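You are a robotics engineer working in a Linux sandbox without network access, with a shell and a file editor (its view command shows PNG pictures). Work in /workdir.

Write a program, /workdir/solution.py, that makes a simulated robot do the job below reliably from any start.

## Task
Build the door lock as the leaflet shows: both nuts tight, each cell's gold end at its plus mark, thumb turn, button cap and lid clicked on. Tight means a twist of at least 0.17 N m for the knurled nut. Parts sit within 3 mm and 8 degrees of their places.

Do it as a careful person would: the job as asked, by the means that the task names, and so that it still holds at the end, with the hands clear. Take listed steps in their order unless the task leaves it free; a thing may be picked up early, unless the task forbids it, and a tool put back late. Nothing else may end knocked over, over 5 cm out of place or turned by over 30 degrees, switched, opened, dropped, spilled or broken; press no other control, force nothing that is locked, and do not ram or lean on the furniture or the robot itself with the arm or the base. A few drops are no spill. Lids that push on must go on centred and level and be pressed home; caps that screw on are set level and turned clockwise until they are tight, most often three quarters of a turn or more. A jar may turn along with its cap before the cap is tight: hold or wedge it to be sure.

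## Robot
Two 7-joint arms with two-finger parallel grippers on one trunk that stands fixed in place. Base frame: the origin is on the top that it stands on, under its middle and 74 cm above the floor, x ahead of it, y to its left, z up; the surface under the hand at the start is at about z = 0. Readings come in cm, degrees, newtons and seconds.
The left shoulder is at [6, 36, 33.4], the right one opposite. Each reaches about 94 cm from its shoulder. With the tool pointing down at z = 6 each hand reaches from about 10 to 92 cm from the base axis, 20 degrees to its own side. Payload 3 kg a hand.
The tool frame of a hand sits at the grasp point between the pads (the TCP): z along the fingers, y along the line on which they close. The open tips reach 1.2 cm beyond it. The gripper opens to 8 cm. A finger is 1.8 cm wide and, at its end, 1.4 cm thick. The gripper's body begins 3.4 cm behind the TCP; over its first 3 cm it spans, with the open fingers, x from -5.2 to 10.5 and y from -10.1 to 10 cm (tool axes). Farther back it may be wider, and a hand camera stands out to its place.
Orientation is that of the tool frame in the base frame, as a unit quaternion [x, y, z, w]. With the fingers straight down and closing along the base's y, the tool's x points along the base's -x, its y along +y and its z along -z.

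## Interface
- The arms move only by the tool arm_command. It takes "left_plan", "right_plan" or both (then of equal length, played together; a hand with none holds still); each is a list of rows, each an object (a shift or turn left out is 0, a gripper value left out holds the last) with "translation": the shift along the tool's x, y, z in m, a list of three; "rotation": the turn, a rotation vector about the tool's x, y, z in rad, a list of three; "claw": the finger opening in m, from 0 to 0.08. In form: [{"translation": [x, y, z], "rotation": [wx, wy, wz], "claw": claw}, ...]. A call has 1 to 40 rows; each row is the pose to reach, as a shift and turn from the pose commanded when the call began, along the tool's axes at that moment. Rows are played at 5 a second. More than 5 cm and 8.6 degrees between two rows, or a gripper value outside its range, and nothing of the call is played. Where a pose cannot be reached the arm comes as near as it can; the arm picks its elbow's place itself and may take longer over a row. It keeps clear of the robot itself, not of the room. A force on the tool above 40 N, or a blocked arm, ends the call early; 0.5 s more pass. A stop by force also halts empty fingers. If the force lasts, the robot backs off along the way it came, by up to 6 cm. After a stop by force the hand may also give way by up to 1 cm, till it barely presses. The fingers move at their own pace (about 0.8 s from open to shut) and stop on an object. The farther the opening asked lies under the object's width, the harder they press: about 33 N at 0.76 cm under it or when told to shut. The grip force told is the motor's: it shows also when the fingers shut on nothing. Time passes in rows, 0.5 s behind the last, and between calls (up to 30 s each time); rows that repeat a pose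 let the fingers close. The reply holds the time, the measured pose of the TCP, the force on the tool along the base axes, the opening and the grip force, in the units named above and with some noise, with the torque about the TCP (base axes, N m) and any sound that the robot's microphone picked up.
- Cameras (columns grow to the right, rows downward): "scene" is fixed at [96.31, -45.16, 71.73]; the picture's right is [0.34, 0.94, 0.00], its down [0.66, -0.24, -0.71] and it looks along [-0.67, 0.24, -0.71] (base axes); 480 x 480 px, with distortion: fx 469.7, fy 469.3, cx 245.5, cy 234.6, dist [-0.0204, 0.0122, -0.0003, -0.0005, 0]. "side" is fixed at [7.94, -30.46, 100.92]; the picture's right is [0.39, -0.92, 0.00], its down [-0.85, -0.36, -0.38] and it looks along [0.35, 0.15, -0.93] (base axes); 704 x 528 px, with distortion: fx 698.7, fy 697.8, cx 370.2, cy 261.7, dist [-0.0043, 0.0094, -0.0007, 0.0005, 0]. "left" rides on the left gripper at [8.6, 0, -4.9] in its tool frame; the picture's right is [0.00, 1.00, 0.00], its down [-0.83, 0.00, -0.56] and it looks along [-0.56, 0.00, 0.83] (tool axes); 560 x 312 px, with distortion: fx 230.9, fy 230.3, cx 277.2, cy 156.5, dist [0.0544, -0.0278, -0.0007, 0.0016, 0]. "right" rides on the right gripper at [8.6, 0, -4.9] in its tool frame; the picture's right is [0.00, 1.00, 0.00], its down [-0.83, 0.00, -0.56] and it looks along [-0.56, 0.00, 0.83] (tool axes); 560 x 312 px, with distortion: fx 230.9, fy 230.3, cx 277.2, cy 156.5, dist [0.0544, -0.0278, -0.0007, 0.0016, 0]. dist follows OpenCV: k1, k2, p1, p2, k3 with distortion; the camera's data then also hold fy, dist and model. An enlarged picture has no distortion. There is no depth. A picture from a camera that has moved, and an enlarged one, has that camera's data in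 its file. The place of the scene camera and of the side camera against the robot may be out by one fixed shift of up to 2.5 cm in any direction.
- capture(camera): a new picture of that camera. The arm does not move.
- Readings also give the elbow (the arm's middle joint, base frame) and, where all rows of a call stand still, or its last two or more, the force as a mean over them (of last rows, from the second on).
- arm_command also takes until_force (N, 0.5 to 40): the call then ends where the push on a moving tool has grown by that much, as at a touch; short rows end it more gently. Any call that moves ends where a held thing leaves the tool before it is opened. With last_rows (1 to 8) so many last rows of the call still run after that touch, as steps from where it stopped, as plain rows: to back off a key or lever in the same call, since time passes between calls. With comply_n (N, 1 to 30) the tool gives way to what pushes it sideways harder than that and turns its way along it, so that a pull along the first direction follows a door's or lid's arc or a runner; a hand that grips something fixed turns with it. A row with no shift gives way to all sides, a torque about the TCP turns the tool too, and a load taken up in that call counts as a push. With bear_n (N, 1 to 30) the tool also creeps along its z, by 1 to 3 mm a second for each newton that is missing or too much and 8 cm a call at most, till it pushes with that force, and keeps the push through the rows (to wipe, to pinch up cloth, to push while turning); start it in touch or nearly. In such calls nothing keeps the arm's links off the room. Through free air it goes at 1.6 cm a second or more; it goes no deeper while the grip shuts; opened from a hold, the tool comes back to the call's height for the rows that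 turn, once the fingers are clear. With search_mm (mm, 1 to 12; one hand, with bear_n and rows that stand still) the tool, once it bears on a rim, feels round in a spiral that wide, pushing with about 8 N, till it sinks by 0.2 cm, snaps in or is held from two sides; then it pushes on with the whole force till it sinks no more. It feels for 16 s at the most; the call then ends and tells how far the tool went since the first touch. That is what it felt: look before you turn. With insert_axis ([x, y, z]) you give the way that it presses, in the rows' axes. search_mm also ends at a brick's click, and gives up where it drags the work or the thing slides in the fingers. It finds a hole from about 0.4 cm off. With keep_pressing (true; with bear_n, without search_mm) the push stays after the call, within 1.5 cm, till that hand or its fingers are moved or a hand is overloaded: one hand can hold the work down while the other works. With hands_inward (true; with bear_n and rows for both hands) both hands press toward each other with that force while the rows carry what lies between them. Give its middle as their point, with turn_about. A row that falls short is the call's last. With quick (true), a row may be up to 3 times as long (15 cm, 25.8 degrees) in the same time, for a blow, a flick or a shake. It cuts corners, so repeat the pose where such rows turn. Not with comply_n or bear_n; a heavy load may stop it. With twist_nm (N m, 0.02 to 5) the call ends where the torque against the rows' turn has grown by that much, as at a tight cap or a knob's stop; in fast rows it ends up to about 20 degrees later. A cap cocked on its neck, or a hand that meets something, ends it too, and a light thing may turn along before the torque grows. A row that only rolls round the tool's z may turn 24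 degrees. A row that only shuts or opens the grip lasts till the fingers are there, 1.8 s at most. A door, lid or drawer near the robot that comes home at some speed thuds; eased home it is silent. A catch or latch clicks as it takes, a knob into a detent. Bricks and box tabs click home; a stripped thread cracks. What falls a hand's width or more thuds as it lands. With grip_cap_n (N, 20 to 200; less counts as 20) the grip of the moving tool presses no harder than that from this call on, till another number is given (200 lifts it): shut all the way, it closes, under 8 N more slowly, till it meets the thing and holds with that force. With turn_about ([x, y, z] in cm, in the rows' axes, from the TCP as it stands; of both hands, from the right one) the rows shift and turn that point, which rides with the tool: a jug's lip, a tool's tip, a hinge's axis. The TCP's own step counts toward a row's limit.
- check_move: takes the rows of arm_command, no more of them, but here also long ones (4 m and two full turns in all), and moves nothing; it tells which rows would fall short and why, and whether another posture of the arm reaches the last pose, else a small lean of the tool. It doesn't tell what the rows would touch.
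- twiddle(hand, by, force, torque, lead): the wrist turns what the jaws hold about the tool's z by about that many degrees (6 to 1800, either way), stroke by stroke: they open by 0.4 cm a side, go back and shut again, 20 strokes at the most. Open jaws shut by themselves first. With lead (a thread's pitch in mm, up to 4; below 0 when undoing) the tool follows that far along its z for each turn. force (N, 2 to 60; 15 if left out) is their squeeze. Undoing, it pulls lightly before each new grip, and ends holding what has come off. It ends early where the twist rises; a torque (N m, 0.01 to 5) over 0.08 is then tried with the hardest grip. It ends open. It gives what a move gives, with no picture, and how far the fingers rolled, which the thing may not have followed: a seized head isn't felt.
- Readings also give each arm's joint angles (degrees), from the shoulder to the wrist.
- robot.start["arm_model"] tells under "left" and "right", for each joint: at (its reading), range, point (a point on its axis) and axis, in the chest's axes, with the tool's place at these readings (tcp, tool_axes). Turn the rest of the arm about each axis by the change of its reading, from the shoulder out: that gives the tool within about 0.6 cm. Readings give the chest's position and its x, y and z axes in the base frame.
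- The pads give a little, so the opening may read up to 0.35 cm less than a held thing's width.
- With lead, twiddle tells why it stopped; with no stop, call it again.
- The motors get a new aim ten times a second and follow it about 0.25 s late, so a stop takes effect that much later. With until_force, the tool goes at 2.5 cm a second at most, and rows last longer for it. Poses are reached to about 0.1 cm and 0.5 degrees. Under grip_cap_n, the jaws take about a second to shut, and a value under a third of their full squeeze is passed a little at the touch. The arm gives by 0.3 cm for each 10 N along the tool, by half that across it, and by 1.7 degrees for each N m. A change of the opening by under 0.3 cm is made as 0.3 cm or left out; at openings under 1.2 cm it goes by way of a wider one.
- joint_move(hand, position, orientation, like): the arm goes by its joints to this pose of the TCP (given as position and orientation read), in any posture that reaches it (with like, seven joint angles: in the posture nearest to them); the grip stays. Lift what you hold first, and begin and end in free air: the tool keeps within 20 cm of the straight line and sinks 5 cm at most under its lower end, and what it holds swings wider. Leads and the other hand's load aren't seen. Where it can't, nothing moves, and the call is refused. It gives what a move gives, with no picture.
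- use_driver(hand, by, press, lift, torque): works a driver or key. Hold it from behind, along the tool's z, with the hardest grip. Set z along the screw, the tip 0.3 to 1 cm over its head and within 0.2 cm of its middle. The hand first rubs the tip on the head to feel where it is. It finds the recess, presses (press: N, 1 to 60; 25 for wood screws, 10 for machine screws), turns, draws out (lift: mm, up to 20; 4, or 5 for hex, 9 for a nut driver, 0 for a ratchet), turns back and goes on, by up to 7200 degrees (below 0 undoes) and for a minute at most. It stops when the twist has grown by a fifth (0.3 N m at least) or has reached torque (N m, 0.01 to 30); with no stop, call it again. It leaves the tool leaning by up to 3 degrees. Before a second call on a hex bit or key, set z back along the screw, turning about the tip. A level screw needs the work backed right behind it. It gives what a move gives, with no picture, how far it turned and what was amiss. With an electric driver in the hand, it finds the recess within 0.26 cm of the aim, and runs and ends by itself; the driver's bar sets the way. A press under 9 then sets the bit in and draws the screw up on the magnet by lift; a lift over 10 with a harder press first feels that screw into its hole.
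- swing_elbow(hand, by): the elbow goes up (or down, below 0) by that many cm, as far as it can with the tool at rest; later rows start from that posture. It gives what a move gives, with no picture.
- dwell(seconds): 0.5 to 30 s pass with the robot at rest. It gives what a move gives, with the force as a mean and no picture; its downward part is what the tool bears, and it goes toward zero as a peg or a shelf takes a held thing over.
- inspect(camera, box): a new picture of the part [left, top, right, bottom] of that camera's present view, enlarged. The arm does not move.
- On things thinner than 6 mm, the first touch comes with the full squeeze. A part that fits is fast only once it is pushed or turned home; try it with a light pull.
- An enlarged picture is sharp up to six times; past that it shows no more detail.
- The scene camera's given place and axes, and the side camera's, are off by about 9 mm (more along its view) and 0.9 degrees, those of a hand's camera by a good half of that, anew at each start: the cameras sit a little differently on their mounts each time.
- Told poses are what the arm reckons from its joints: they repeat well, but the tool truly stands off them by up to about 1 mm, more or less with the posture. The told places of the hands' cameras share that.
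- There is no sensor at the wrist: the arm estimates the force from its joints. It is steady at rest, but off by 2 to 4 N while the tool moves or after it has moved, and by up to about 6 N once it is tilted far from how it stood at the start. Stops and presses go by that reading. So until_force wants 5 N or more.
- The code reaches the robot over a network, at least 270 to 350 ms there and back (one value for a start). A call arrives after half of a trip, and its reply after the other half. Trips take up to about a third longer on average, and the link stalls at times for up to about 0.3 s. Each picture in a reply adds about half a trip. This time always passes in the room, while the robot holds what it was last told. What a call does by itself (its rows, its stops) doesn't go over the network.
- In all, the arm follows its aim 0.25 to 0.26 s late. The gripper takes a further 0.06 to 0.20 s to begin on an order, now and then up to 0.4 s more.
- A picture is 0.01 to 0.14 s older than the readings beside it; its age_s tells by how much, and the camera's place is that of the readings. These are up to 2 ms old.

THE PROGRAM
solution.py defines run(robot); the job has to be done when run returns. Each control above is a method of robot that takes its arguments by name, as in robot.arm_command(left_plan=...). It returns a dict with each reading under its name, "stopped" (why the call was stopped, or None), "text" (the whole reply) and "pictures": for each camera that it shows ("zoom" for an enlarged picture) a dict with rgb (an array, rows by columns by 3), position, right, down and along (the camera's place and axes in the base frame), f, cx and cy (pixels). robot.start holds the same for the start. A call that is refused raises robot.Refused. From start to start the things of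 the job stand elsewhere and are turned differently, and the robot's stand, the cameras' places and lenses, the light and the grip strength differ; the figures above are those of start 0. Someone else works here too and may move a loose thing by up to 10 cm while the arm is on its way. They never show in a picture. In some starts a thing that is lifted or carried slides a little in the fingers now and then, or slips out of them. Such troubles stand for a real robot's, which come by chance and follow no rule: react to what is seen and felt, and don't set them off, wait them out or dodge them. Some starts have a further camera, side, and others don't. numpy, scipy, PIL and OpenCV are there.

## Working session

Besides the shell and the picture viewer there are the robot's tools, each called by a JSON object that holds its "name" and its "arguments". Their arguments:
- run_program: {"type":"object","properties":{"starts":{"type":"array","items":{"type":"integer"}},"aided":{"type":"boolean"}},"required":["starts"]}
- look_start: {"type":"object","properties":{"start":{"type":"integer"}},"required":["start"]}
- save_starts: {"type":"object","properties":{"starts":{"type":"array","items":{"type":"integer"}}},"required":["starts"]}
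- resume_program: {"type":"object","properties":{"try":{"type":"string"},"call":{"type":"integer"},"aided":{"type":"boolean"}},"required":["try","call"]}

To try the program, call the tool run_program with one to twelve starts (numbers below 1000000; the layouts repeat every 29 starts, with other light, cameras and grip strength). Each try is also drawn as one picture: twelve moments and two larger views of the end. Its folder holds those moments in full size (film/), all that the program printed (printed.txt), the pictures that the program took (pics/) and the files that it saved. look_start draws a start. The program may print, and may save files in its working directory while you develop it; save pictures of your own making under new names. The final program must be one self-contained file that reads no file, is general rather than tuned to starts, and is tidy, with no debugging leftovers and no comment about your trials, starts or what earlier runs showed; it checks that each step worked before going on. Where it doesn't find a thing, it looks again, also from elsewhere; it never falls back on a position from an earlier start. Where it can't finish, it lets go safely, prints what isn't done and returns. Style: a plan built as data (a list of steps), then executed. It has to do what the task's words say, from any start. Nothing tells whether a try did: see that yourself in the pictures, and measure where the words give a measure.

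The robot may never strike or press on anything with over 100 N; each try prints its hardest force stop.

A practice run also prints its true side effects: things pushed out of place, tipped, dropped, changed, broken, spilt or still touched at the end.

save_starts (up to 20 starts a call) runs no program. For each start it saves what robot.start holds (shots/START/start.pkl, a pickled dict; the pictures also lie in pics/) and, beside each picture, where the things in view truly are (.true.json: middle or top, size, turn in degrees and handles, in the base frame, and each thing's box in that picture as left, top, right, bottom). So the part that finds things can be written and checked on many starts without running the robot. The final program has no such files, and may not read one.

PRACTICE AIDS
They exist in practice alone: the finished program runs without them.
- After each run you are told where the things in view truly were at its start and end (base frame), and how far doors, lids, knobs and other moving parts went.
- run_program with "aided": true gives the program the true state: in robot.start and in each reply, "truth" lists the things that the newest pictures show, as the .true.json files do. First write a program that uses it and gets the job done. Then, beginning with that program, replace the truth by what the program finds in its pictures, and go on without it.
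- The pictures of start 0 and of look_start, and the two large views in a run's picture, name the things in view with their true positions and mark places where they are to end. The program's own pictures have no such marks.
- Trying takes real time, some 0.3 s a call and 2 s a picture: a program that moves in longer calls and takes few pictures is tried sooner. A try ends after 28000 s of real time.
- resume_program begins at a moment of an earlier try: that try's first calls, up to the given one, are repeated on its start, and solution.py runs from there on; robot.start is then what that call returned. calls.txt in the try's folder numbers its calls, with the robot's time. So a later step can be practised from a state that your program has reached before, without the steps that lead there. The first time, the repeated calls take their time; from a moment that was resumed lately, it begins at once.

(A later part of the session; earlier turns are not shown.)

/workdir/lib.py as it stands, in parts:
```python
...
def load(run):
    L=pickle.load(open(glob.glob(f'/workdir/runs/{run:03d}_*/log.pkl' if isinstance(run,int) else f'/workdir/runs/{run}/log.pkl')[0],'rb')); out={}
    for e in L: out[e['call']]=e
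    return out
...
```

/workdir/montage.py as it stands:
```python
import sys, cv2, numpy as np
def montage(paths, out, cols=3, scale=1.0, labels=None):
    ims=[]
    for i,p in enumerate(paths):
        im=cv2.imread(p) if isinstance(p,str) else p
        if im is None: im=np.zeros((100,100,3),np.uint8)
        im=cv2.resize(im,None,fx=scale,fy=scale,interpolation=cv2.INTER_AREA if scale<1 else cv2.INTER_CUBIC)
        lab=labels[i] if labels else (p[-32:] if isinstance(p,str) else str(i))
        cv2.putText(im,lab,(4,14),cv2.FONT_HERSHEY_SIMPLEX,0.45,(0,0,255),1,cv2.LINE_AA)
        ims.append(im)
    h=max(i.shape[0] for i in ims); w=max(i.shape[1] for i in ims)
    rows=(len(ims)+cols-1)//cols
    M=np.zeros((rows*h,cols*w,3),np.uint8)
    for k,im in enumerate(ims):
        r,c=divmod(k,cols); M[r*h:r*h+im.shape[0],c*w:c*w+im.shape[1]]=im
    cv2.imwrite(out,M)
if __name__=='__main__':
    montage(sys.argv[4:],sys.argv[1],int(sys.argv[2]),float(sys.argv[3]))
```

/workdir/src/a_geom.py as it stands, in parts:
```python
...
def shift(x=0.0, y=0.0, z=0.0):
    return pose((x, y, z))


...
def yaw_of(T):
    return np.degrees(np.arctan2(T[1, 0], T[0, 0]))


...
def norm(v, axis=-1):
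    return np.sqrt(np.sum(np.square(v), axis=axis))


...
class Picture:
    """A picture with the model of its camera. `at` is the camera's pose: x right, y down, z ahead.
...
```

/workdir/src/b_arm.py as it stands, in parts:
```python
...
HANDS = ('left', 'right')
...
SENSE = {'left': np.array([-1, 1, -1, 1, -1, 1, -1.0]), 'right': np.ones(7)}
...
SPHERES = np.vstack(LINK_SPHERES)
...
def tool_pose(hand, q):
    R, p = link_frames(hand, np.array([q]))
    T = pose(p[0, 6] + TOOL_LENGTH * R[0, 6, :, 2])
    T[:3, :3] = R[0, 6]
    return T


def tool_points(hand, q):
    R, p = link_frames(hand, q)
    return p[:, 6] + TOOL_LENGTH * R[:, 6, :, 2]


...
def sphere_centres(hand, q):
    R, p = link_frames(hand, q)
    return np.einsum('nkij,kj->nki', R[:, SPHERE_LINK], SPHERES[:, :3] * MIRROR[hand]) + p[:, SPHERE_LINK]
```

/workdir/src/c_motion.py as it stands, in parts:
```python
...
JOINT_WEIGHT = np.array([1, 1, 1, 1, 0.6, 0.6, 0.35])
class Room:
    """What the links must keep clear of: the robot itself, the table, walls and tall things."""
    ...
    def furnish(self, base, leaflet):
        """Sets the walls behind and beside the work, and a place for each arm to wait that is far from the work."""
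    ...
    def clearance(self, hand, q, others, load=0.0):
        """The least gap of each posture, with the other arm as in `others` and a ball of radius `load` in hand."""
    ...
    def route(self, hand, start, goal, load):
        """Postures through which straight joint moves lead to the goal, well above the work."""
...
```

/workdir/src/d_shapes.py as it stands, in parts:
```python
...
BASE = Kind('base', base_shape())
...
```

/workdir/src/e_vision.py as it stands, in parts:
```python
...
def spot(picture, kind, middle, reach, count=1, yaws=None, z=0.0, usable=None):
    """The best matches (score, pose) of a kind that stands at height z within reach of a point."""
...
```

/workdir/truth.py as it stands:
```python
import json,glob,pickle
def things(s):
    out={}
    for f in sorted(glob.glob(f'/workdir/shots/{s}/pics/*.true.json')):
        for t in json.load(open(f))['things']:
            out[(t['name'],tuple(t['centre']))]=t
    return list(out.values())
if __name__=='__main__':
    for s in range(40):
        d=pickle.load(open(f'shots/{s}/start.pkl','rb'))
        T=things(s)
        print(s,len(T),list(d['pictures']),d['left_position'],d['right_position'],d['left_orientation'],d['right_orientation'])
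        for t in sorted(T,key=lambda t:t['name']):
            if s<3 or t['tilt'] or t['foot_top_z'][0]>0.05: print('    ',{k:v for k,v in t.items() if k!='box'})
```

```bash
cd /workdir; cat src/h_look.py src/i_steps.py src/j_work.py
```

```text
# ---------------------------------------------------------------- looking round

ON_TABLE = (0.6, 0.6, 0.04, 0.05, 0.05, 6)
ON_RACK = (0.6, 0.6, 0.3, 5, 0.05, 6)


class Station:
    """The robot at its table: moves the hands about and keeps track of what lies where."""

    def __init__(self, robot):
        self.room, self.bench = Room(), Bench()
        self.link = Link(robot, self.room)
        self.arms = {hand: Arm(hand, self.link, self.room) for hand in HANDS}

    @property
    def base(self):
        return self.bench.first(BASE)

    # -- moving

    def rise(self, arm):
        if arm.at[2, 3] < CARRY_HEIGHT - 1:
            arm.line(raised(arm.aim))

    def waits(self, hand):
        return np.abs(JOINT_WEIGHT * (self.room.posture[hand] - self.room.parked[hand])).max() < 12

    def park(self, arm):
        if not self.waits(arm.name):
            self.rise(arm)
            arm.travel(self.room.parked[arm.name])

    def go(self, arm, posture):
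        self.park(self.arms[OTHER[arm.name]])
        self.rise(arm)
        arm.travel(posture)

    def go_look(self, point, distances, hands=HANDS, yaws=range(0, 360, 45)):
        """Brings a hand's camera over a point, and gives that arm."""
        options = []
        for hand, distance, lean, yaw in itertools.product(hands, distances, (30, 15, 0), yaws):
            tool = tool_at((0, 0, 0), yaw + yaw_of(self.base.at), lean)
            tool = shift(*(point - apply(tool @ MOUNT, [0, 0, distance]))) @ tool
            q, cost = self.room.choices(hand, tool)
            if len(q):
                options.append((cost[0] + (yaw % 180 > 0) + (30 - lean) / 8 + 3 * self.waits(hand), hand, q[0]))
        if not options:
            raise Trouble('no hand can look there')
        _, hand, q = min(options, key=lambda option: option[0])
        self.go(self.arms[hand], q)
        return self.arms[hand]

    # -- seeing

    def view(self, arm, picture, thing):
        """A picture with the solids that may hide parts of a thing in it."""
        return picture, [*self.bench.solids(thing.xy, thing.kind.radius + 10, [thing]),
                         *placed(finger_solids(arm.width), picture.tool)]

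    def in_sight(self, arm, picture, points, without=()):
        """Which points show well in a hand's picture."""
        eye = picture.at[:3, 3]
        local = apply(inv(picture.at), points)
        clear = picture.inside(picture.pixels(local), 3) & (norm(local[:, :2]) < 1.4 * local[:, 2])
        clear &= norm((points - eye)[:, :2]) < 1.3 * (eye - points)[:, 2]
        solids = [*self.bench.solids(eye, 99, without), *self.room.tall, *placed(finger_solids(arm.width), picture.tool)]
        clear[clear] = ~blocked(eye, points[clear], solids) & ~self.room.hides(eye, points[clear], arm.name)
        return clear

    def shows(self, arm, picture, thing):
        """The share of a thing's top that would show in the picture."""
        top = apply(thing.at, np.vstack(list(probes(thing.kind)[0].values())) + [0, 0, 0.05])
        return self.in_sight(arm, picture, top, [thing]).mean()

    def examine(self, arm, thing):
        """Takes a close look at where a thing is thought to be and sets its pose right; tells whether it is there."""
        kind = thing.kind
        picture = arm.close_up(apply(thing.at, np.vstack([circle(0, 0, z, kind.radius + 1) for z in (0, kind.height)])))
        view, tries = self.view(arm, picture, thing), []
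        raised_cell = kind is CELL and self.bench.first(RACK) in self.bench.near(thing.xy, 1)
        for z, play in [(0, ON_TABLE)] + [(0.5, ON_RACK)] * raised_cell:
            for _, at in [(0, pose((*thing.xy, z), yaw_of(thing.at)))] + spot(picture, kind, thing.xy, 1.5, z=z)[:1]:
                at, edges = fit([view], kind.solids, at, play, 0.3 + kind.radius / 20)
                colours = match(picture, kind, np.array([[*at[:2, 3], yaw_of(at)]]), at[2, 3])[0]
                tries.append((edges * colours, edges, colours, at))
        score, edges, colours, at = max(tries, key=lambda item: item[0])
        good = edges > 0.45 and colours > 0.45 and score > 0.3
        trace('examine', kind.name, at[:3, 3], yaw_of(at), edges, colours, good, truly(self.link, kind, at))
        if good:
            thing.at = at
        return good

    def notice(self, arm):
        """Forgets the things that have left their places in the hand's view, and adds those that are lacking."""
        picture = arm.picture()
        for thing in [t for t in self.bench.things if t.kind in PARTS and not t.fitted]:
            near = np.array([*thing.xy, yaw_of(thing.at)]) + 0.25 * np.array(list(itertools.product((-1, 0, 1), (-1, 0, 1), [0])))
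            if (self.shows(arm, picture, thing) > 0.9 and match(picture, thing.kind, near, thing.at[2, 3]).max() < 0.4
                    and not self.examine(arm, thing)):
                self.bench.things.remove(thing)
        eye = picture.at[:3, 3]
        hits = [(score + (kind is RACK), Thing(kind, at)) for kind in (RACK, *PARTS) if self.bench.lacks(kind)
                for score, at in spot(picture, kind, eye, 1.3 * eye[2], PARTS.get(kind, 1) + 1,
                                      usable=lambda points: self.in_sight(arm, picture, points)) if score > 0.33]
        for score, thing in sorted(hits, key=lambda hit: -hit[0]):
            if self.bench.lacks(thing.kind) and self.bench.has_room(thing) and self.shows(arm, picture, thing) > 0.7:
                trace('  hit', thing.kind.name, score)
                if self.examine(arm, thing) and self.bench.has_room(thing):
                    self.bench.things.append(thing)
        return picture

    def search(self, kinds, around, reach):
        """Looks over the table round a point, and then again from other heights, till nothing of these kinds is lacking."""
        line = np.arange(-reach, reach + 1, 3.0)
        grid = np.array(list(itertools.product(line, line, [0.7]))) + [*around[:2], 0]
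        local = apply(inv(self.base.at), grid)
        grid = grid[(norm((grid - around)[:, :2]) < reach) & (np.abs(local[:, 1] - 2) < 32)]
        grid = grid[~blocked(np.array([*around[:2], 999]), grid, self.base.solids + self.room.tall)]
        for distances in ((30, 35), (23, 40)):
            unseen = grid
            while len(unseen) > len(grid) / 40:
                if not any(self.bench.lacks(kind) for kind in kinds):
                    return True
                worth = (cdist(unseen, unseen) < 20) @ np.exp(-norm(unseen - around) / reach * 2)
                target = unseen[worth.argmax()]
                unseen = unseen[norm(unseen - target) > 8]
                with suppress(Trouble):
                    arm = self.go_look(target, distances)
                    trace('station', arm.name, apply(inv(self.base.at), target), self.link.readings['t'])
                    unseen = unseen[~self.in_sight(arm, self.notice(arm), unseen)]
        return not any(self.bench.lacks(kind) for kind in kinds)

    # -- getting to know the place

    def find_base(self):
        """Finds the base and the leaflet roughly, drawing the hands back if they are in the way."""
        pictures = [Picture(data) for data in self.link.robot.start['pictures'].values()]
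        for swing in (0, 25, 50, None):
            hits = [(*hit, picture) for picture in pictures for hit in spot(picture, BASE, (35, 0), 55)[:1]]
            score, base, _ = max(hits, key=lambda hit: hit[0], default=(0, None, None))
            trace('base', [round(h[0], 2) for h in hits])
            if score > 0.6:
                break
            if swing is None:
                raise Trouble('the base is not to be found')
            for arm in self.arms.values():
                toward = (arm.at[:3, 3] - SHOULDER[arm.name])
                way = np.degrees(np.arctan2(toward[1], toward[0])) + swing * np.sign(SHOULDER[arm.name][1]) / 2
                q, _ = self.room.choices(arm.name, tool_at(SHOULDER[arm.name] * [1, 1, 0] + apply(pose(yaw=way), [32, 0, 45]), way))
                if len(q):
                    arm.travel(q[0])
            pictures = [Picture(self.link.call('capture', camera=name)['pictures'][name])
                        for name in self.link.robot.start['pictures']]
        sheets = [(rank * score, inv(at) @ sheet) for rank, at, picture in hits if rank > 0.4 and norm((at - base)[:2, 3]) < 8
                  for score, sheet in spot(picture, LEAFLET, apply(at, [0, 30, 0]), 22, yaws=yaw_of(at) + np.arange(-20, 21, 10))[:1]]
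        trace('leaflet', [(round(s, 2), untwist(T)[[0, 1, 5]].round(1).tolist()) for s, T in sheets])
        self.bench.things.append(Thing(BASE, base, True))
        self.room.furnish(base, base @ shift(2.3, 24))

    def calibrate(self, arm):
        """Finds how the camera sits on the hand, from the fingers and the level base, and where the base is."""
        self.go_look(self.base.at[:3, 3], (23, 27), [arm.name])
        arm.grip(7)
        whole = arm.picture()
        arm.mount, _ = mount_by_fingers(whole, arm.width)
        whole.at = whole.tool @ MOUNT @ arm.mount
        score, base = max(spot(whole, BASE, self.base.xy, 7, yaws=yaw_of(self.base.at) + np.array([-5, 0, 5])),
                          key=lambda hit: hit[0], default=(0, None))
        if score < 0.4:
            raise Trouble('the base is not in view')
        base, _ = fit([(whole, [])], BASE.solids, base, (1, 1, 0.3, 1, 1, 3), 0.8)
        pictures = [arm.close_up(apply(base, [(x * side, y, 2) for x in (0, 11) for y in (-6, 6)])) for side in (-1, 1)]
        marks = arm.close_up(apply(arm.at, np.vstack([m.points for m in finger_marks(arm.width)])))
        for _ in range(3):
            arm.mount, fingers = mount_by_fingers(marks, arm.width, arm.mount)
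            for picture in (whole, *pictures):
                picture.at = picture.tool @ MOUNT @ arm.mount
            base, found = fit([(p, placed(finger_solids(arm.width), p.tool)) for p in (whole, *pictures)], BASE.solids, base, (1, 1, 1, 2, 2, 3))
            z = base[2, 3]
            arm.mount = mount_by_base(whole, base)
            base = whole.tool @ MOUNT @ arm.mount @ inv(whole.at) @ base
        trace('calibrated', arm.name, untwist(arm.mount), base[:3, 3], yaw_of(base), z, score, fingers, found)
        self.base.at = pose((*base[:2, 3], 0), yaw_of(base))
        pictures[0].at = pictures[0].tool @ MOUNT @ arm.mount
        gold = [[sample(shade(pictures[0], 'gold'), pictures[0].project(apply(base, plus_mark(slot, end).points * 0.5 + plus_mark(slot, end).points.mean(0) * 0.5))[None]).mean() for end in (1, -1)] for slot in range(4)]
        trace('plus', np.array(gold))
        self.notice(arm)


# ---------------------------------------------------------------- the leaflet's steps

@dataclass
class Step:
    """A part and its seat in the base's frame.

    The part meets its guides `entry` above the seat and is let go `stop` above it. `finish` is what makes it fast.
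    """
    kind: Kind
    seat: np.ndarray
    entry: float
    finish: str = ''
    stop: float = 0.0


COVER_SEAT = shift(4.3, 0, DECK)
COVER_TOP = DECK + 3.4


def leaflet_steps(plus_ends):
    """The plan, for a holder with its plus marks at these ends (1 or -1 along y)."""
    return [*(Step(CELL, pose((x, 0, DECK), 90 - 90 * end), 1.0, 'press', 0.5) for x, end in zip(SLOTS, plus_ends)),
            Step(BUZZER, shift(*RING, DECK), 0.4),
            Step(BOLT, shift(BOLT_PIN[0] + 2.14, BOLT_PIN[1], DECK), 1.05),
            Step(BOARD, shift(1.3, -3.22, 2.2), 0.75),
            Step(MOTOR, shift(*CRADLE, DECK), 0.4),
            Step(LARGE_GEAR, shift(*SPINDLE, 2.2), 4.55),
            Step(SMALL_GEAR, shift(*POST, 2.2), 1.75),
            Step(COVER, COVER_SEAT, 5.1),
            *(Step(NUT, shift(*stud, COVER_TOP), 0.9, 'screw', 0.6) for stud in STUDS),
            Step(CAP, COVER_SEAT @ shift(*STEM, 3.4), 0.65, 'press'),
            Step(TURN, shift(*SPINDLE, DECK + 4.5), 0.6, 'press'),
            Step(LID, shift(-6.3, 0, DECK), 3.4, 'press')]


# ---------------------------------------------------------------- handling the parts

IN_HAND = (0.5, 0.05, 0.5, 1, 10, 3)
BASE_PLAY = (0.2, 0.2, 0.15, 0.1, 0.1, 0.2)


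class Builder(Station):
    def __init__(self, robot):
        super().__init__(robot)
        self.planner = Planner(self.room, self.bench)

    def measure(self, views, thing, reach):
        thing.at, found = fit(views, thing.kind.solids, thing.at, ON_TABLE, reach)
        trace('measure', thing.kind.name, thing.at[:3, 3], yaw_of(thing.at), found)
        return found

    # -- taking and putting

    def take(self, carry):
        """Takes the thing up, and tells its pose in the tool's frame."""
        arm, thing = self.arms[carry.hand], carry.thing
        self.go(arm, carry.take.above)
        arm.grip(carry.take.opening)
        thing.at = carry.take.part
        views = [self.view(arm, arm.close_up(apply(thing.at, circle(0, 0, 1, thing.kind.radius + 1))), thing)]
        self.measure(views, thing, 0.6)
        tool = thing.at @ carry.hold
        arm.line(raised(tool, max(thing.kind.height + TIP + 1, tool[2, 3] + 2.5)))
        views.append(self.view(arm, arm.close_up(thing.points), thing))
        self.measure(views, thing, 0.25)
        tool = thing.at @ carry.hold
        if arm.line(tool, 0.8, until_force=12):
            raise Trouble(f'the hand met something over the {thing.kind.name}')
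        trace('at grasp', untwist(inv(tool) @ arm.at))
        width = arm.grip(0)
        held = inv(arm.at) @ thing.at
        trace('grip', width, carry.width, arm.reading('grip_force'))
        if not -0.15 - 0.12 * carry.width < width - carry.width < 0.3:
            raise Trouble(f'the {thing.kind.name} is not between the fingers')
        planned = inv(carry.hold)
        held = shift(*(held - planned)[:3, 3] * [1, 0, 1]) @ planned
        self.in_hand(arm, thing.kind, held)
        arm.load = max(EMPTY_HAND, norm(apply(held, thing.kind.points)).max() + 1)
        self.rise(arm)
        return held

    def in_hand(self, arm, kind, held):
        solids = placed(kind.solids, held)
        picture = arm.close_up(apply(arm.at @ held, kind.points))
        views = [(picture, placed(finger_solids(arm.width), picture.tool))]
        seen, found = fit(views, solids, picture.tool, IN_HAND, 0.5)
        tight, found2 = fit(views, solids, picture.tool, (0.1, 0.03, 0.02, 0.2, 0.2, 2), 0.2)
        trace('in hand', untwist(inv(picture.tool) @ seen), found, untwist(inv(picture.tool) @ tight), found2, arm.width)
        now = inv(picture.tool) @ seen @ held
        if kind is COVER or norm(apply(now, kind.points) - apply(held, kind.points)).max() > 0.25 and found > found2 + 0.1:
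            return now
        return held

    def let_go(self, arm, carry, held):
        carry.thing.at = arm.at @ held
        arm.grip(carry.put.opening)
        arm.load = EMPTY_HAND

    def set_down(self, carry, held):
        arm, goal = self.arms[carry.hand], carry.put.part
        arm.travel(carry.put.above)
        arm.line(shift(z=1.2) @ goal @ inv(held))
        held = self.in_hand(arm, carry.thing.kind, held)
        arm.line(shift(z=-0.03) @ goal @ inv(held), 0.2, until_force=8)
        self.let_go(arm, carry, held)
        carry.thing.at = goal
        self.rise(arm)

    def insert(self, carry, held, step):
        arm, thing = self.arms[carry.hand], carry.thing
        host = self.bench.first(COVER) if step.kind is CAP else self.base
        seat = inv(self.base.at @ (COVER_SEAT if step.kind is CAP else np.eye(4))) @ carry.put.part
        arm.travel(carry.put.above)
        over = shift(z=step.entry - step.stop)
        hover = shift(z=1.3) @ over @ host.at @ seat @ inv(held)
        arm.line(hover @ shift(x=-max(0.0, 2.0 * (step.kind.radius - 3.8))))
        held = self.in_hand(arm, step.kind, held)
        thing.at = arm.at @ held
        picture = arm.picture()
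        there, found = fit([self.view(arm, picture, host)], host.kind.solids, host.at, BASE_PLAY, 0.3)
        trace('host', untwist(inv(host.at) @ there), found)
        if host is self.base and self.bench.first(COVER).fitted:
            c = self.bench.first(COVER)
            other, found = fit([self.view(arm, picture, c)], COVER.solids, c.at, BASE_PLAY, 0.3)
            trace('  by cover', untwist(inv(c.at) @ other), found)
        goal = pose((there @ seat)[:3, 3], yaw_of(there @ seat)) @ inv(held)
        if step.kind.radius > 3.8:
            arm.line(shift(z=1.3) @ over @ goal)
        arm.line(shift(z=0.3) @ over @ goal, 0.3)
        trace('over seat', untwist(inv(shift(z=0.3) @ over @ goal) @ arm.at), arm.reading('force'))
        goal = goal @ inv(arm.at) @ arm.aim
        arm.line(shift(z=0.15) @ over @ goal, 0.15)
        trace('nudged', (arm.at - goal)[:3, 3], (arm.at - arm.aim)[:3, 3], arm.reading('force'))
        stopped = arm.line(shift(z=-0.1) @ goal, 0.15, until_force=8)
        trace('down', bool(stopped), (arm.at - goal)[:3, 3], arm.reading('force'), said(self.link))
        if arm.at[2, 3] - goal[2, 3] > 0.2 and step.kind is not CELL:
            arm.play([{}] * 3, bear_n=10, search_mm=3)
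            arm.aim = arm.at
            trace('searched', (arm.at - goal)[:3, 3], arm.reading('force'), said(self.link))
        if step.finish == 'screw':
            self.screw(arm, goal)
        self.let_go(arm, carry, held)
        thing.at, thing.fitted = shift(z=-step.stop) @ host.at @ seat, True
        if step.finish == 'press':
            self.press(arm, thing, shift(z=-step.stop) @ there @ seat)
        arm.line(raised(arm.aim, 13))
        picture = arm.close_up(apply(thing.at, circle(0, 0, 0, step.kind.radius + 4)))
        there, found = fit([self.view(arm, picture, host)], host.kind.solids, there, BASE_PLAY, 0.2)
        want = shift(z=-step.stop) @ there @ seat
        seen, found2 = fit([self.view(arm, picture, thing)], thing.kind.solids, want, (0.2, 0.2, 0.2, 2, 2, 3), 0.3)
        trace('seated', untwist(inv(host.at) @ there), found, untwist(inv(want) @ seen), found2)
        if step.kind is COVER:
            seen = host.at @ inv(there) @ seen
            thing.at = pose((*seen[:2, 3], thing.at[2, 3]), yaw_of(seen))

    def press(self, arm, thing, at):
        top = shift(z=thing.kind.height + TIP) @ at
        tool = shift(*(top - arm.at)[:3, 3]) @ arm.aim
        arm.line(shift(z=1.2) @ tool)
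        arm.grip(0)
        arm.line(shift(z=-0.2) @ tool, 0.2, until_force=8)
        trace('touch', (arm.at - tool)[:3, 3], arm.reading('force'), said(self.link))
        arm.play([{}] * 8, bear_n=30)
        arm.aim = arm.at
        trace('pressed', (arm.at - tool)[:3, 3], arm.reading('force'), said(self.link))

    def screw(self, arm, goal):
        for _ in range(3):
            trace('before', arm.q)
            self.link.call('twiddle', hand=arm.name, by=720, force=30, torque=0.22, lead=1.0)
            arm.aim = arm.at
            trace('twiddle', (arm.at - goal)[:3, 3], arm.reading('force'), arm.q, arm.width, said(self.link))
            arm.close_up(apply(arm.at, circle(0, 0, 1, 4)))
            if 'twist' in said(self.link) or 'tight' in said(self.link):
                break

    def do(self, step):
        seat = self.base.at @ step.seat @ shift(z=step.stop)
        while True:
            things = self.bench.loose(step.kind)
            carries = [c for c in (self.planner.direct(t, seat) for t in things) if c]
            if carries:
                carry = min(carries, key=lambda c: c.cost)
                trace('==', step.kind.name, carry.hand, carry.cost, self.link.readings['t'])
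                return self.insert(carry, self.take(carry), step)
            carry = next((c for c in (self.planner.relay(t, seat) for t in things) if c), None)
            if not carry:
                raise Trouble(f'no hand can reach the {step.kind.name}')
            trace('== relay', step.kind.name, carry.hand, carry.cost, self.link.readings['t'])
            self.set_down(carry, self.take(carry))
```

```bash
cd /workdir; cat exp/dev.py exp/t5.py exp/t3.py exp/t4.py lib.py show.py t_plan.py; ls runs; ls runs/013_start21 runs/013_start21/*|head -60
```

```text
import pickle, time as _time, traceback
LOG=[]; NOTE=['']; CALLS=[0]
def said(link): return ' | '.join(l for l in link.readings['text'].split('\n') if not l.startswith(('t:','left_','right_','chest','left joints','right joints')))[:400]
def _f(a):
    if isinstance(a,np.ndarray): return '['+' '.join(f'{x:.2f}' for x in a.ravel())+']'
    return f'{a:.2f}' if isinstance(a,(float,np.floating)) else str(a)
def trace(*a): print(f'{CALLS[0]}:',*map(_f,a)); NOTE[0]=a[0]
_call=Link.call
def _logged(self,control,**k):
    CALLS[0]+=1; r=_call(self,control,**k)
    for c,p in r.get('pictures',{}).items():
        LOG.append(dict(call=CALLS[0],cam=k.get('camera'),box=k.get('box'),pic=dict(p,rgb=cv2.imencode('.png',p['rgb'])[1]),read={a:b for a,b in self.readings.items() if a not in('pictures','arm_model')},state=STATE()))
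    return r
Link.call=_logged
B=[None]
def STATE():
    b=B[0]
    return b and dict(things=[(t.kind.name,t.at.copy(),t.fitted) for t in b.bench.things],mount={h:a.mount.copy() for h,a in b.arms.items()})
def save(): pickle.dump(LOG,open('log.pkl','wb'))
_KIND={'dead bolt':BOLT,'round buzzer':BUZZER,'worm motor':MOTOR,'large gear':LARGE_GEAR,'small gear':SMALL_GEAR,'circuit board':BOARD,'lock cover':COVER,'teal cell':CELL,'knurled nut':NUT,'thumb turn':TURN,'red button cap':CAP,'battery lid':LID}
def truth_things(robot):
    out={}
    for t in robot.start['truth']:
        if t['name'] in _KIND:
            k=_KIND[t['name']]; z=t['centre'][2]-t['size'][2]/2; T=pose((*t['centre'][:2],z if z>.12 else 0),t['yaw'])
            out[tuple(t['centre'])]=Thing(k,T@shift(-1.12) if k is MOTOR else T)
    return list(out.values())
def true_now(link,kind):
    out=[]
    for t in link.readings.get('truth',[]):
        if _KIND.get(t['name']) is kind:
            T=pose(t['centre'],t['yaw'])@shift(z=-t['size'][2]/2); out.append((T@shift(-1.12) if kind is MOTOR else T,t.get('tilt',0)))
    return out
def truly(link,kind,at):
    c=true_now(link,kind)
    if not c: return ''
    T,tilt=min(c,key=lambda T:norm((T[0]-at)[:3,3])); d=(at-T)[:3,3]
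    return f"{'TRUE' if norm(d)<1.2 else 'FALSE'} {_f(d)} {wrap(yaw_of(at)-yaw_of(T),kind.period):.0f} tilt {tilt}"

def run(robot):
    b=B[0]=Builder(robot); c0=_time.process_time()
    for c,p in robot.start['pictures'].items(): LOG.append(dict(call=-1-len(LOG),cam=c,box=None,pic=dict(p,rgb=cv2.imencode('.png',p['rgb'])[1]),read={a:v for a,v in robot.start.items() if a not in('pictures','arm_model')},state=STATE()))
    try:
        b.find_base()
        for h in sorted(HANDS,key=lambda h:norm(b.arms[h].at[:2,3]-b.base.xy)): b.calibrate(b.arms[h])
        ok=b.search([*PARTS,RACK],b.base.at[:3,3],52)
        trace('DONE',ok,[k.name for k in(*PARTS,RACK) if b.bench.lacks(k)],b.link.readings['t'],'cpu',_time.process_time()-c0)
    except Exception: traceback.print_exc(file=__import__('sys').stdout)
    save()

def run(robot):
    b=B[0]=Builder(robot)
    pics=[Picture(p) for c,p in robot.start['pictures'].items() if c in('side','scene')]
    s,P=max((h for p in pics for h in spot(p,BASE,(33,0),45)),key=lambda h:h[0]); trace('base',s,P[:3,3],yaw_of(P))
    b.bench.things=[Thing(BASE,P,True)]+truth_things(robot); print(len(b.bench.things))
    b.room.furnish(P,P@shift(2.3,24))
    try:
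        for h in HANDS: b.calibrate(b.arms[h])
        b.room.furnish(b.base.at,b.base.at@shift(2.3,25.7))
        for st in leaflet_steps((1,-1,1,-1)):
            try: b.do(st)
            except Trouble as e:
                trace('TROUBLE',e); break
        for a in b.arms.values(): b.rise(a)
    except Exception: traceback.print_exc(file=__import__('sys').stdout)
    save()

def tell(b):
    for t in b.link.readings.get('truth',[]):
        if t['name'] in _KIND:
            c=apply(inv(b.base.at),t['centre'])
            if abs(c[0])<14 and abs(c[1])<8: print('    ',t['name'],c.round(2),round(wrap(t['yaw']-yaw_of(b.base.at))),{k:v for k,v in t.items() if k not in('name','centre','yaw','size','box','boxes')})
def run(robot):
    robot.start['pictures']={h:robot.capture(camera=h)['pictures'][h] for h in HANDS}
    b=B[0]=Builder(robot)
    P=pose((40.09,25.27,0),-134.85); steps=leaflet_steps((1,-1,1,-1))
    b.bench.things=[Thing(BASE,P,True)]+[Thing(s.kind,P@s.seat,True) for s in steps[:10]]
    b.bench.things+=[Thing(COVER,pose((15.9,-6.6,0),40)),Thing(NUT,pose((32.5,5.9,0))),Thing(NUT,pose((23.8,7.6,0))),Thing(CAP,pose((44,2.5,0))),Thing(TURN,pose((40.6,-3.6,0),TURN_YAW)),Thing(LID,pose((50.8,9.3,0),LID_YAW))]
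    b.room.furnish(P,P@shift(2.3,25.7))
    for h in HANDS: b.arms[h].mount=twist(MOUNTS[h])
    try:
        for st in steps[10:]:
            try: b.do(st)
            except Trouble as e:
                trace('TROUBLE',e); break
            tell(b)
        for a in b.arms.values(): b.park(a)
    except Exception: traceback.print_exc(file=__import__('sys').stdout)
    save()
import glob,pickle,sys,json,time
for _f in sorted(glob.glob('/workdir/src/?_*.py')): exec(compile(open(_f).read(),_f,'exec'))
from montage import montage
from truth import things as _things
KIND={'dead bolt':BOLT,'round buzzer':BUZZER,'worm motor':MOTOR,'large gear':LARGE_GEAR,'small gear':SMALL_GEAR,'circuit board':BOARD,'lock cover':COVER,'teal cell':CELL,'knurled nut':NUT,'thumb turn':TURN,'red button cap':CAP,'battery lid':LID}
def true_pose(t):
    k=KIND[t['name']]; T=pose((*t['centre'][:2],t['centre'][2]-t['size'][2]/2 if t['centre'][2]-t['size'][2]/2>.12 else 0),t['yaw'])
    return T@shift(-1.22+.1) if k is MOTOR else T
def true_things(s):
    th=_things(s); th=th.values() if isinstance(th,dict) else th
    return [(KIND[t['name']],true_pose(t)) for t in th if t['name'] in KIND]
def start(s): return pickle.load(open(f'/workdir/shots/{s}/start.pkl','rb'))
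def overlay(pic,solids,T,hiding=(),k=1,gain=.7,im=None,colour=(255,0,255)):
    if im is None: im=cv2.resize((255*(pic.rgb[...,::-1]/255.)**gain).astype('u1'),None,fx=k,fy=k,interpolation=cv2.INTER_CUBIC)
    P,n=outline(pic,solids,T,hiding)
    for p in pic.project(apply(T,P)): cv2.circle(im,(int(((p[0]+.5)*k-.5)*16),int(((p[1]+.5)*k-.5)*16)),9,colour,-1,cv2.LINE_AA,4)
    return im
KINDS={k.name:k for k in (BASE,CELL,BUZZER,BOLT,BOARD,MOTOR,LARGE_GEAR,SMALL_GEAR,COVER,NUT,CAP,TURN,LID,RACK,LEAFLET)}
def load(run):
    L=pickle.load(open(glob.glob(f'/workdir/runs/{run:03d}_*/log.pkl' if isinstance(run,int) else f'/workdir/runs/{run}/log.pkl')[0],'rb')); out={}
    for e in L: out[e['call']]=e
    return out
def pic(e,mount=None):
    p=Picture(dict(e['pic'],rgb=cv2.imdecode(e['pic']['rgb'],1)))
    if e['cam'] in HANDS: p.tool=p.told@inv(MOUNT); p.tool[:3,3]=e['read'][e['cam']+'_position']; p.at=p.tool@MOUNT@(e['state']['mount'][e['cam']] if mount is None else mount); p.opening=e['read'][e['cam']+'_gripper_width']
    return p
def state(e): return [Thing(KINDS[n],T,f) for n,T,f in e['state']['things']]
def draw(e,k=1,mount=None):
    p=pic(e,mount); th=[t for t in state(e) if t.kind is not LEAFLET]; im=None; F=placed(finger_solids(p.opening),p.tool) if e['cam'] in HANDS else []
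    for t in th: im=overlay(p,t.kind.solids,t.at,[s for u in th if u is not t and norm(u.xy-t.xy)<20 for s in u.solids]+F,k,im=im)
    return overlay(p,finger_marks(p.opening),p.tool,(),k,im=im,colour=(0,255,255)) if F else im
from lib import *
# show.py run cols scale calls...   (negative call: no overlay)
L=load(int(sys.argv[1]) if sys.argv[1].isdigit() else sys.argv[1]); cs=[int(c) for c in sys.argv[4:]]; k=float(sys.argv[3])
montage([draw(L[c],k) if c>0 else cv2.resize(pic(L[-c]).rgb[...,::-1],None,fx=k,fy=k,interpolation=cv2.INTER_CUBIC) for c in cs],'view/a.png',int(sys.argv[2]),1,[str(c) for c in cs])
from lib import *
P=pickle.load(open('plates.pkl','rb'))
def world(s):
    B=pose(P[s][:3,3],round(yaw_of(P[s])/45)*45)
    room=Room(); d=start(s)
    for h in HANDS: room.posture[h]=np.array(d[h+'_joint angles'])*SENSE[h]
    room.furnish(B,B@shift(2.3,25.7))
    bench=Bench(); bench.things=[Thing(BASE,B,True)]+[Thing(k,T) for k,T in true_things(s)]
    return B,room,bench
if __name__=='__main__':
  for s in map(int,sys.argv[1:]):
    t=time.time(); B,room,bench=world(s); pl=Planner(room,bench)
    print(s,B[:2,3].round(),yaw_of(B).round(),[tool_pose(h,q)[:3,3].round().tolist() for h,q in room.parked.items()],round(time.time()-t,1),end=': ')
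    for st in leaflet_steps((1,-1,1,-1)):
        L=bench.loose(st.kind)
        if not L: print(st.kind.name,'?',end=', '); continue
        cs=[c for c in (pl.direct(t,B@st.seat@shift(z=st.stop)) for t in L) if c]
        if cs:
            c=min(cs,key=lambda c:c.cost); print(f'{st.kind.name[:5]} {c.hand[0]} {c.take.cost:.0f}+{c.put.cost:.0f}',end=', '); th=c.thing
        else:
            th=L[0]; t1=time.time(); c=pl.relay(th,B@st.seat@shift(z=st.stop))
            print(st.kind.name.upper(),apply(inv(B),th.at[:3,3])[:2].round(),c and f'{c.hand[0]} {c.cost:.0f} w{c.width} lean{np.degrees(np.arccos(-c.hold[2,2])):.0f} {time.time()-t1:.0f}s',end=', ')
        th.at=B@st.seat; th.fitted=True
    print(round(time.time()-t,1))
003_start6
004_start6
005_start1
006_start1
007_start1
008_start1
009_start16
010_start16
011_start16
012_start0
012_start1
012_start16
012_start6
013_start0
013_start21
runs/013_start21/calls.txt
runs/013_start21/film.png
runs/013_start21/log.pkl
runs/013_start21/printed.txt
runs/013_start21/solution.py

runs/013_start21:
calls.txt
film
film.png
log.pkl
pics
printed.txt
solution.py

runs/013_start21/film:
00_0s.png
01_0s.png
02_5s.png
03_5s.png
04_5s.png
05_5s.png
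06_10s.png
07_10s.png
08_10s.png
09_10s.png
10_10s.png
11_10s.png

runs/013_start21/pics:
000_left.json
000_left.png
000_right.json
000_right.png
000_scene.json
000_scene.png
000_side.json
000_side.png
003_scene.json
003_scene.png
004_right.json
004_right.png
005_left.json
005_left.png
006_side.json
006_side.png
```

```bash
cd /workdir; cat runs/013_start21/calls.txt | cut -c1-400; cat runs/013_start21/printed.txt | tail -30; grep -c joint_move runs/009_start16/calls.txt
```

```text
1 2.8 s joint_move
2 4.4 s joint_move
3 4.8 s capture
4 5.4 s capture
5 6.0 s capture
6 6.5 s capture
7 9.6 s joint_move
0: base [0.49, 0.47, 0.42, 0.53]
6: base [0.51, 0.45, 0.77, 0.53]
6: leaflet [(0.22, [1.5, -5.6, 18.6]), (0.53, [1.5, 25.8, 1.8]), (0.39, [1.4, 27.0, -2.2])]
Traceback (most recent call last):
  File "solution.py", line 1601, in run
    for h in sorted(HANDS,key=lambda h:norm(b.arms[h].at[:2,3]-b.base.xy)): b.calibrate(b.arms[h])
                                                                            ~~~~~~~~~~~^^^^^^^^^^^
  File "solution.py", line 1338, in calibrate
    self.go_look(self.base.at[:3, 3], (23, 27), [arm.name])
    ~~~~~~~~~~~~^^^^^^^^^^^^^^^^^^^^^^^^^^^^^^^^^^^^^^^^^^^
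  File "solution.py", line 1226, in go_look
    self.go(self.arms[hand], q)
    ~~~~~~~^^^^^^^^^^^^^^^^^^^^
  File "solution.py", line 1210, in go
    self.park(self.arms[OTHER[arm.name]])
    ~~~~~~~~~^^^^^^^^^^^^^^^^^^^^^^^^^^^^
  File "solution.py", line 1207, in park
    arm.travel(self.room.parked[arm.name])
    ~~~~~~~~~~^^^^^^^^^^^^^^^^^^^^^^^^^^^^
  File "solution.py", line 534, in travel
    reply = self.link.call('joint_move', hand=self.name, position=T[:3, 3].tolist(),
  File "solution.py", line 1566, in _logged
    CALLS[0]+=1; r=_call(self,control,**k)
                   ~~~~~^^^^^^^^^^^^^^^^^^
  File "solution.py", line 579, in call
    raise Trouble(f'{control} was refused: {refusal}') from None
<run_path>.Trouble: joint_move was refused: it found no way there; nothing moved
88
```

View /workdir/runs/013_start21/film.png

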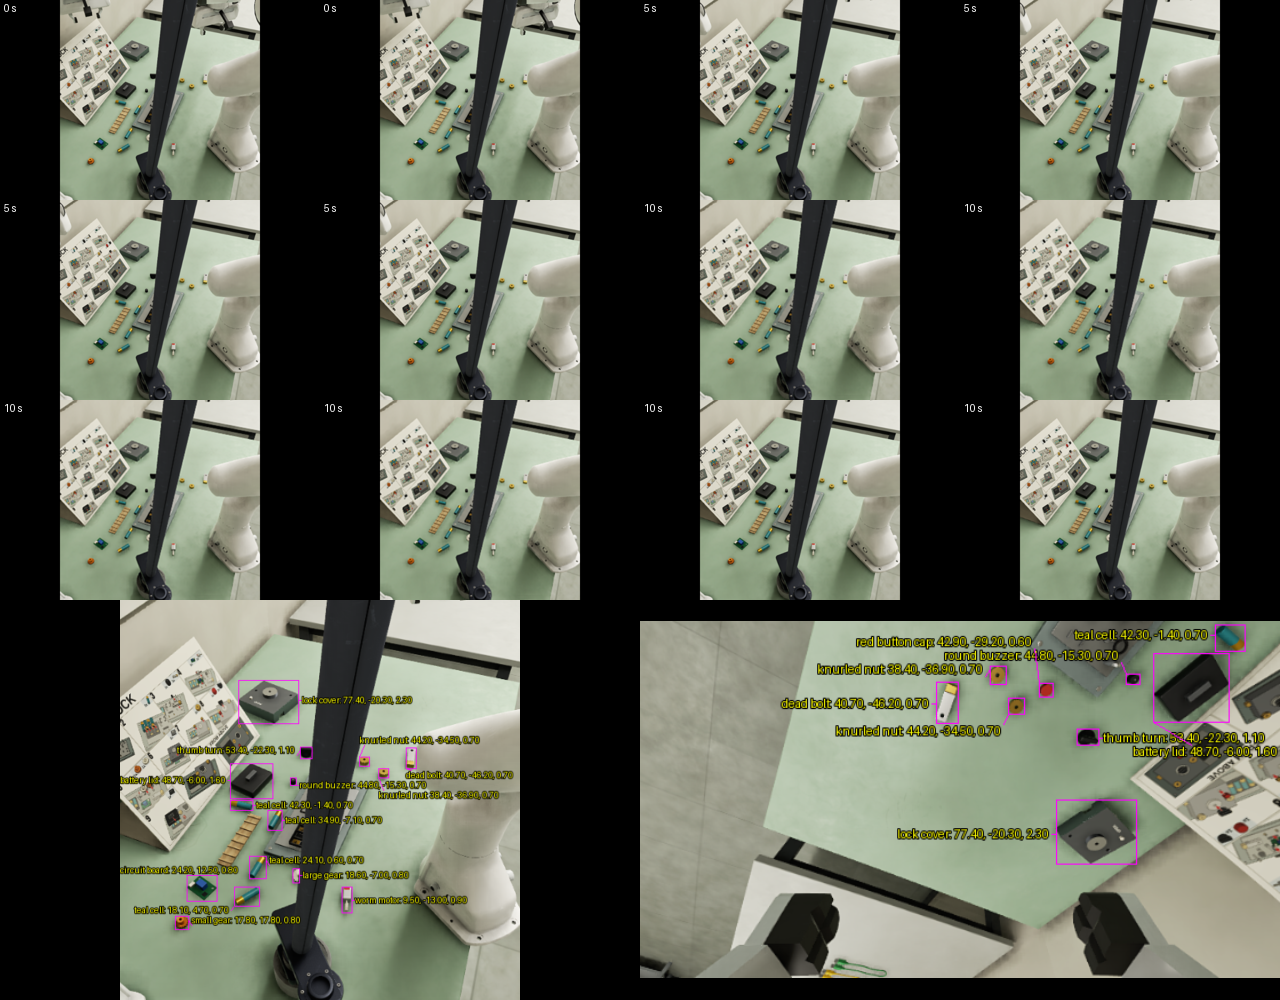

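```bash
cd /workdir; cat > t_ref.py <<'E'
from lib import *
L=load('013_start21'); e=L[6]
room=Room()
for h in HANDS: room.posture[h]=np.array(e['read'][h+'_joint angles'])*SENSE[h]; print(h,room.posture[h],e['read'][h+'_position'])
pics=[Picture(dict(L[c]['pic'],rgb=cv2.imdecode(L[c]['pic']['rgb'],1))) for c in (3,4,5,6)]
s,B=max((h for p in pics for h in spot(p,BASE,(35,0),55)[:1]),key=lambda h:h[0]); print(B[:3,3],yaw_of(B))
room.furnish(B,B@shift(2.3,24))
for h in HANDS:
    print(h,'parked',room.parked[h].round(),tool_pose(h,room.parked[h])[:3,3].round())
    start=room.posture[h]
    for target in room.route(h,start,room.parked[h],4):
        way = tool_points(h, np.linspace(start, target, 9))
        bow = norm(way - np.linspace(way[0], way[-1], 9)).max()
        pieces = 1 + int(max(np.sqrt(bow / 5), np.abs(JOINT_WEIGHT * (target - start)).max() / 70))
        for q in np.linspace(start, target, pieces + 1)[1:]:
            print('  ',q.round(),tool_pose(h,q)[:3,3].round(),tool_pose(h,q)[:3,2].round(2),room.clearance(h,q[None],room.posture).round(1))
        start=target
E
python t_ref.py; grep -n "refus\|Refus" -r runs/*/printed.txt | head
```

```text
left [-29.4 -43.7  -1.7 140.3  -1.1  83.4   1.3] [33.24, 19.18, 45.0]
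right [-15.  -43.9   0.8 140.4   0.7  83.3  -0.7] [37.07, -43.59, 45.01]
[ 31.66195808 -15.85187899   0.        ] -46.88119569806414
left parked [157. -94.  30. 125.  48. 138. -75.] [ 6.  6. 50.]
   [  6. -42. -17. 139.   9.  76.  -3.] [41. 32. 46.] [ 0.15  0.33 -0.93] [-5.]
   [ 47. -64.  -7. 132.  20.  92. -25.] [19. 55. 62.] [-0.07  0.54 -0.84] [-3.3]
   [ 87. -86.   4. 124.  31. 108. -47.] [-8. 40. 68.] [-0.42  0.47 -0.78] [-0.9]
   [122. -90.  17. 125.  40. 123. -61.] [-11.  20.  60.] [-0.35  0.04 -0.94] [5.4]
   [157. -94.  30. 125.  48. 138. -75.] [ 6.  6. 50.] [-0.  0. -1.] [4.5]
right parked [-112.  -11.    6.  114.    1.   77.   -1.] [ -7. -84.  45.]
   [-63. -28.   3. 127.   1.  80.  -1.] [ 27. -71.  46.] [-0.01 -0.01 -1.  ] [11.5]
   [-112.  -11.    6.  114.    1.   77.   -1.] [ -7. -84.  45.] [-0.  0. -1.] [11.6]
runs/013_start21/printed.txt:28:    raise Trouble(f'{control} was refused: {refusal}') from None
runs/013_start21/printed.txt:29:<run_path>.Trouble: joint_move was refused: it found no way there; nothing moved
```

```bash
cd /workdir; cat >> t_ref.py <<'E'
h='left'; q=room.posture[h][None]
print(room.clearance(h,q,room.posture),room.clearance(h,q,room.posture,4),room.walls)
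C=sphere_centres(h,q)[0]
for w in room.walls: print((C@w[:3]+w[3]-SPHERES[:,3]).round(0))
print(C.round())
E
python t_ref.py | tail -60
```

```text
   [ 87. -86.   4. 124.  31. 108. -47.] [-8. 40. 68.] [-0.42  0.47 -0.78] [-0.9]
   [122. -90.  17. 125.  40. 123. -61.] [-11.  20.  60.] [-0.35  0.04 -0.94] [5.4]
   [157. -94.  30. 125.  48. 138. -75.] [ 6.  6. 50.] [-0.  0. -1.] [4.5]
right parked [-112.  -11.    6.  114.    1.   77.   -1.] [ -7. -84.  45.]
   [-63. -28.   3. 127.   1.  80.  -1.] [ 27. -71.  46.] [-0.01 -0.01 -1.  ] [11.5]
   [-112.  -11.    6.  114.    1.   77.   -1.] [ -7. -84.  45.] [-0.  0. -1.] [11.6]
[-8.24238272] [-8.24238272] [[-0.72993799 -0.68351337  0.         53.27629471]
 [ 0.68351337 -0.72993799  0.         36.17668736]
 [-0.68351337  0.72993799  0.         97.21226046]]
[12. 16. 15. 18. 18. 25. 21. 24. 22. 22. 23. 25. 30. 26. 22. 18. 20. 21.
 19. 21. 25. 26. 25. 21. 18. 12. 12. 11. 11. 11.  7. 12. 16.  9. 20.  5.
 20.  5. 12. 12. 16. 16.]
[ 6.  7.  7.  8.  8. 10.  9.  5.  0. -3. -6. -7. -5. -6. -7. -8. -3.  4.
  9. 14. 21. 26. 30. 34. 33. 31. 36. 40. 40. 40. 40. 41. 43. 41. 44. 40.
 44. 40. 46. 46. 38. 34.]
[116. 114. 115. 114. 114. 111. 113. 117. 122. 125. 128. 129. 127. 128.
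 129. 131. 124. 118. 113. 108. 105. 101.  96.  90.  90.  92.  87.  83.
  83.  84.  87.  85.  84.  86.  83.  87.  83.  87.  82.  82.  92.  94.]
[[ 10.  42.  33.]
 [  7.  39.  33.]
 [  8.  39.  26.]
 [  6.  37.  21.]
 [  6.  36.  16.]
 [  2.  30.  33.]
 [  5.  33.  33.]
 [ -0.  35.  38.]
 [ -2.  39.  42.]
 [ -4.  42.  46.]
 [ -7.  43.  49.]
 [ -9.  42.  55.]
 [-11.  38.  62.]
 [ -9.  42.  62.]
 [ -7.  45.  62.]
 [ -5.  49.  62.]
 [ -3.  43.  67.]
 [  1.  38.  69.]
 [  6.  35.  68.]
 [  8.  30.  68.]
 [ 10.  25.  67.]
 [ 13.  21.  67.]
 [ 16.  19.  66.]
 [ 21.  16.  66.]
 [ 23.  20.  66.]
 [ 26.  24.  66.]
 [ 30.  21.  66.]
 [ 33.  19.  70.]
 [ 33.  19.  65.]
 [ 33.  19.  58.]
 [ 36.  24.  57.]
 [ 33.  19.  52.]
 [ 31.  16.  52.]
 [ 35.  23.  52.]
 [ 29.  13.  51.]
 [ 37.  26.  51.]
 [ 29.  13.  55.]
 [ 37.  26.  55.]
 [ 37.  17.  51.]
 [ 37.  17.  54.]
 [ 29.  22.  53.]
 [ 26.  24.  51.]]
```

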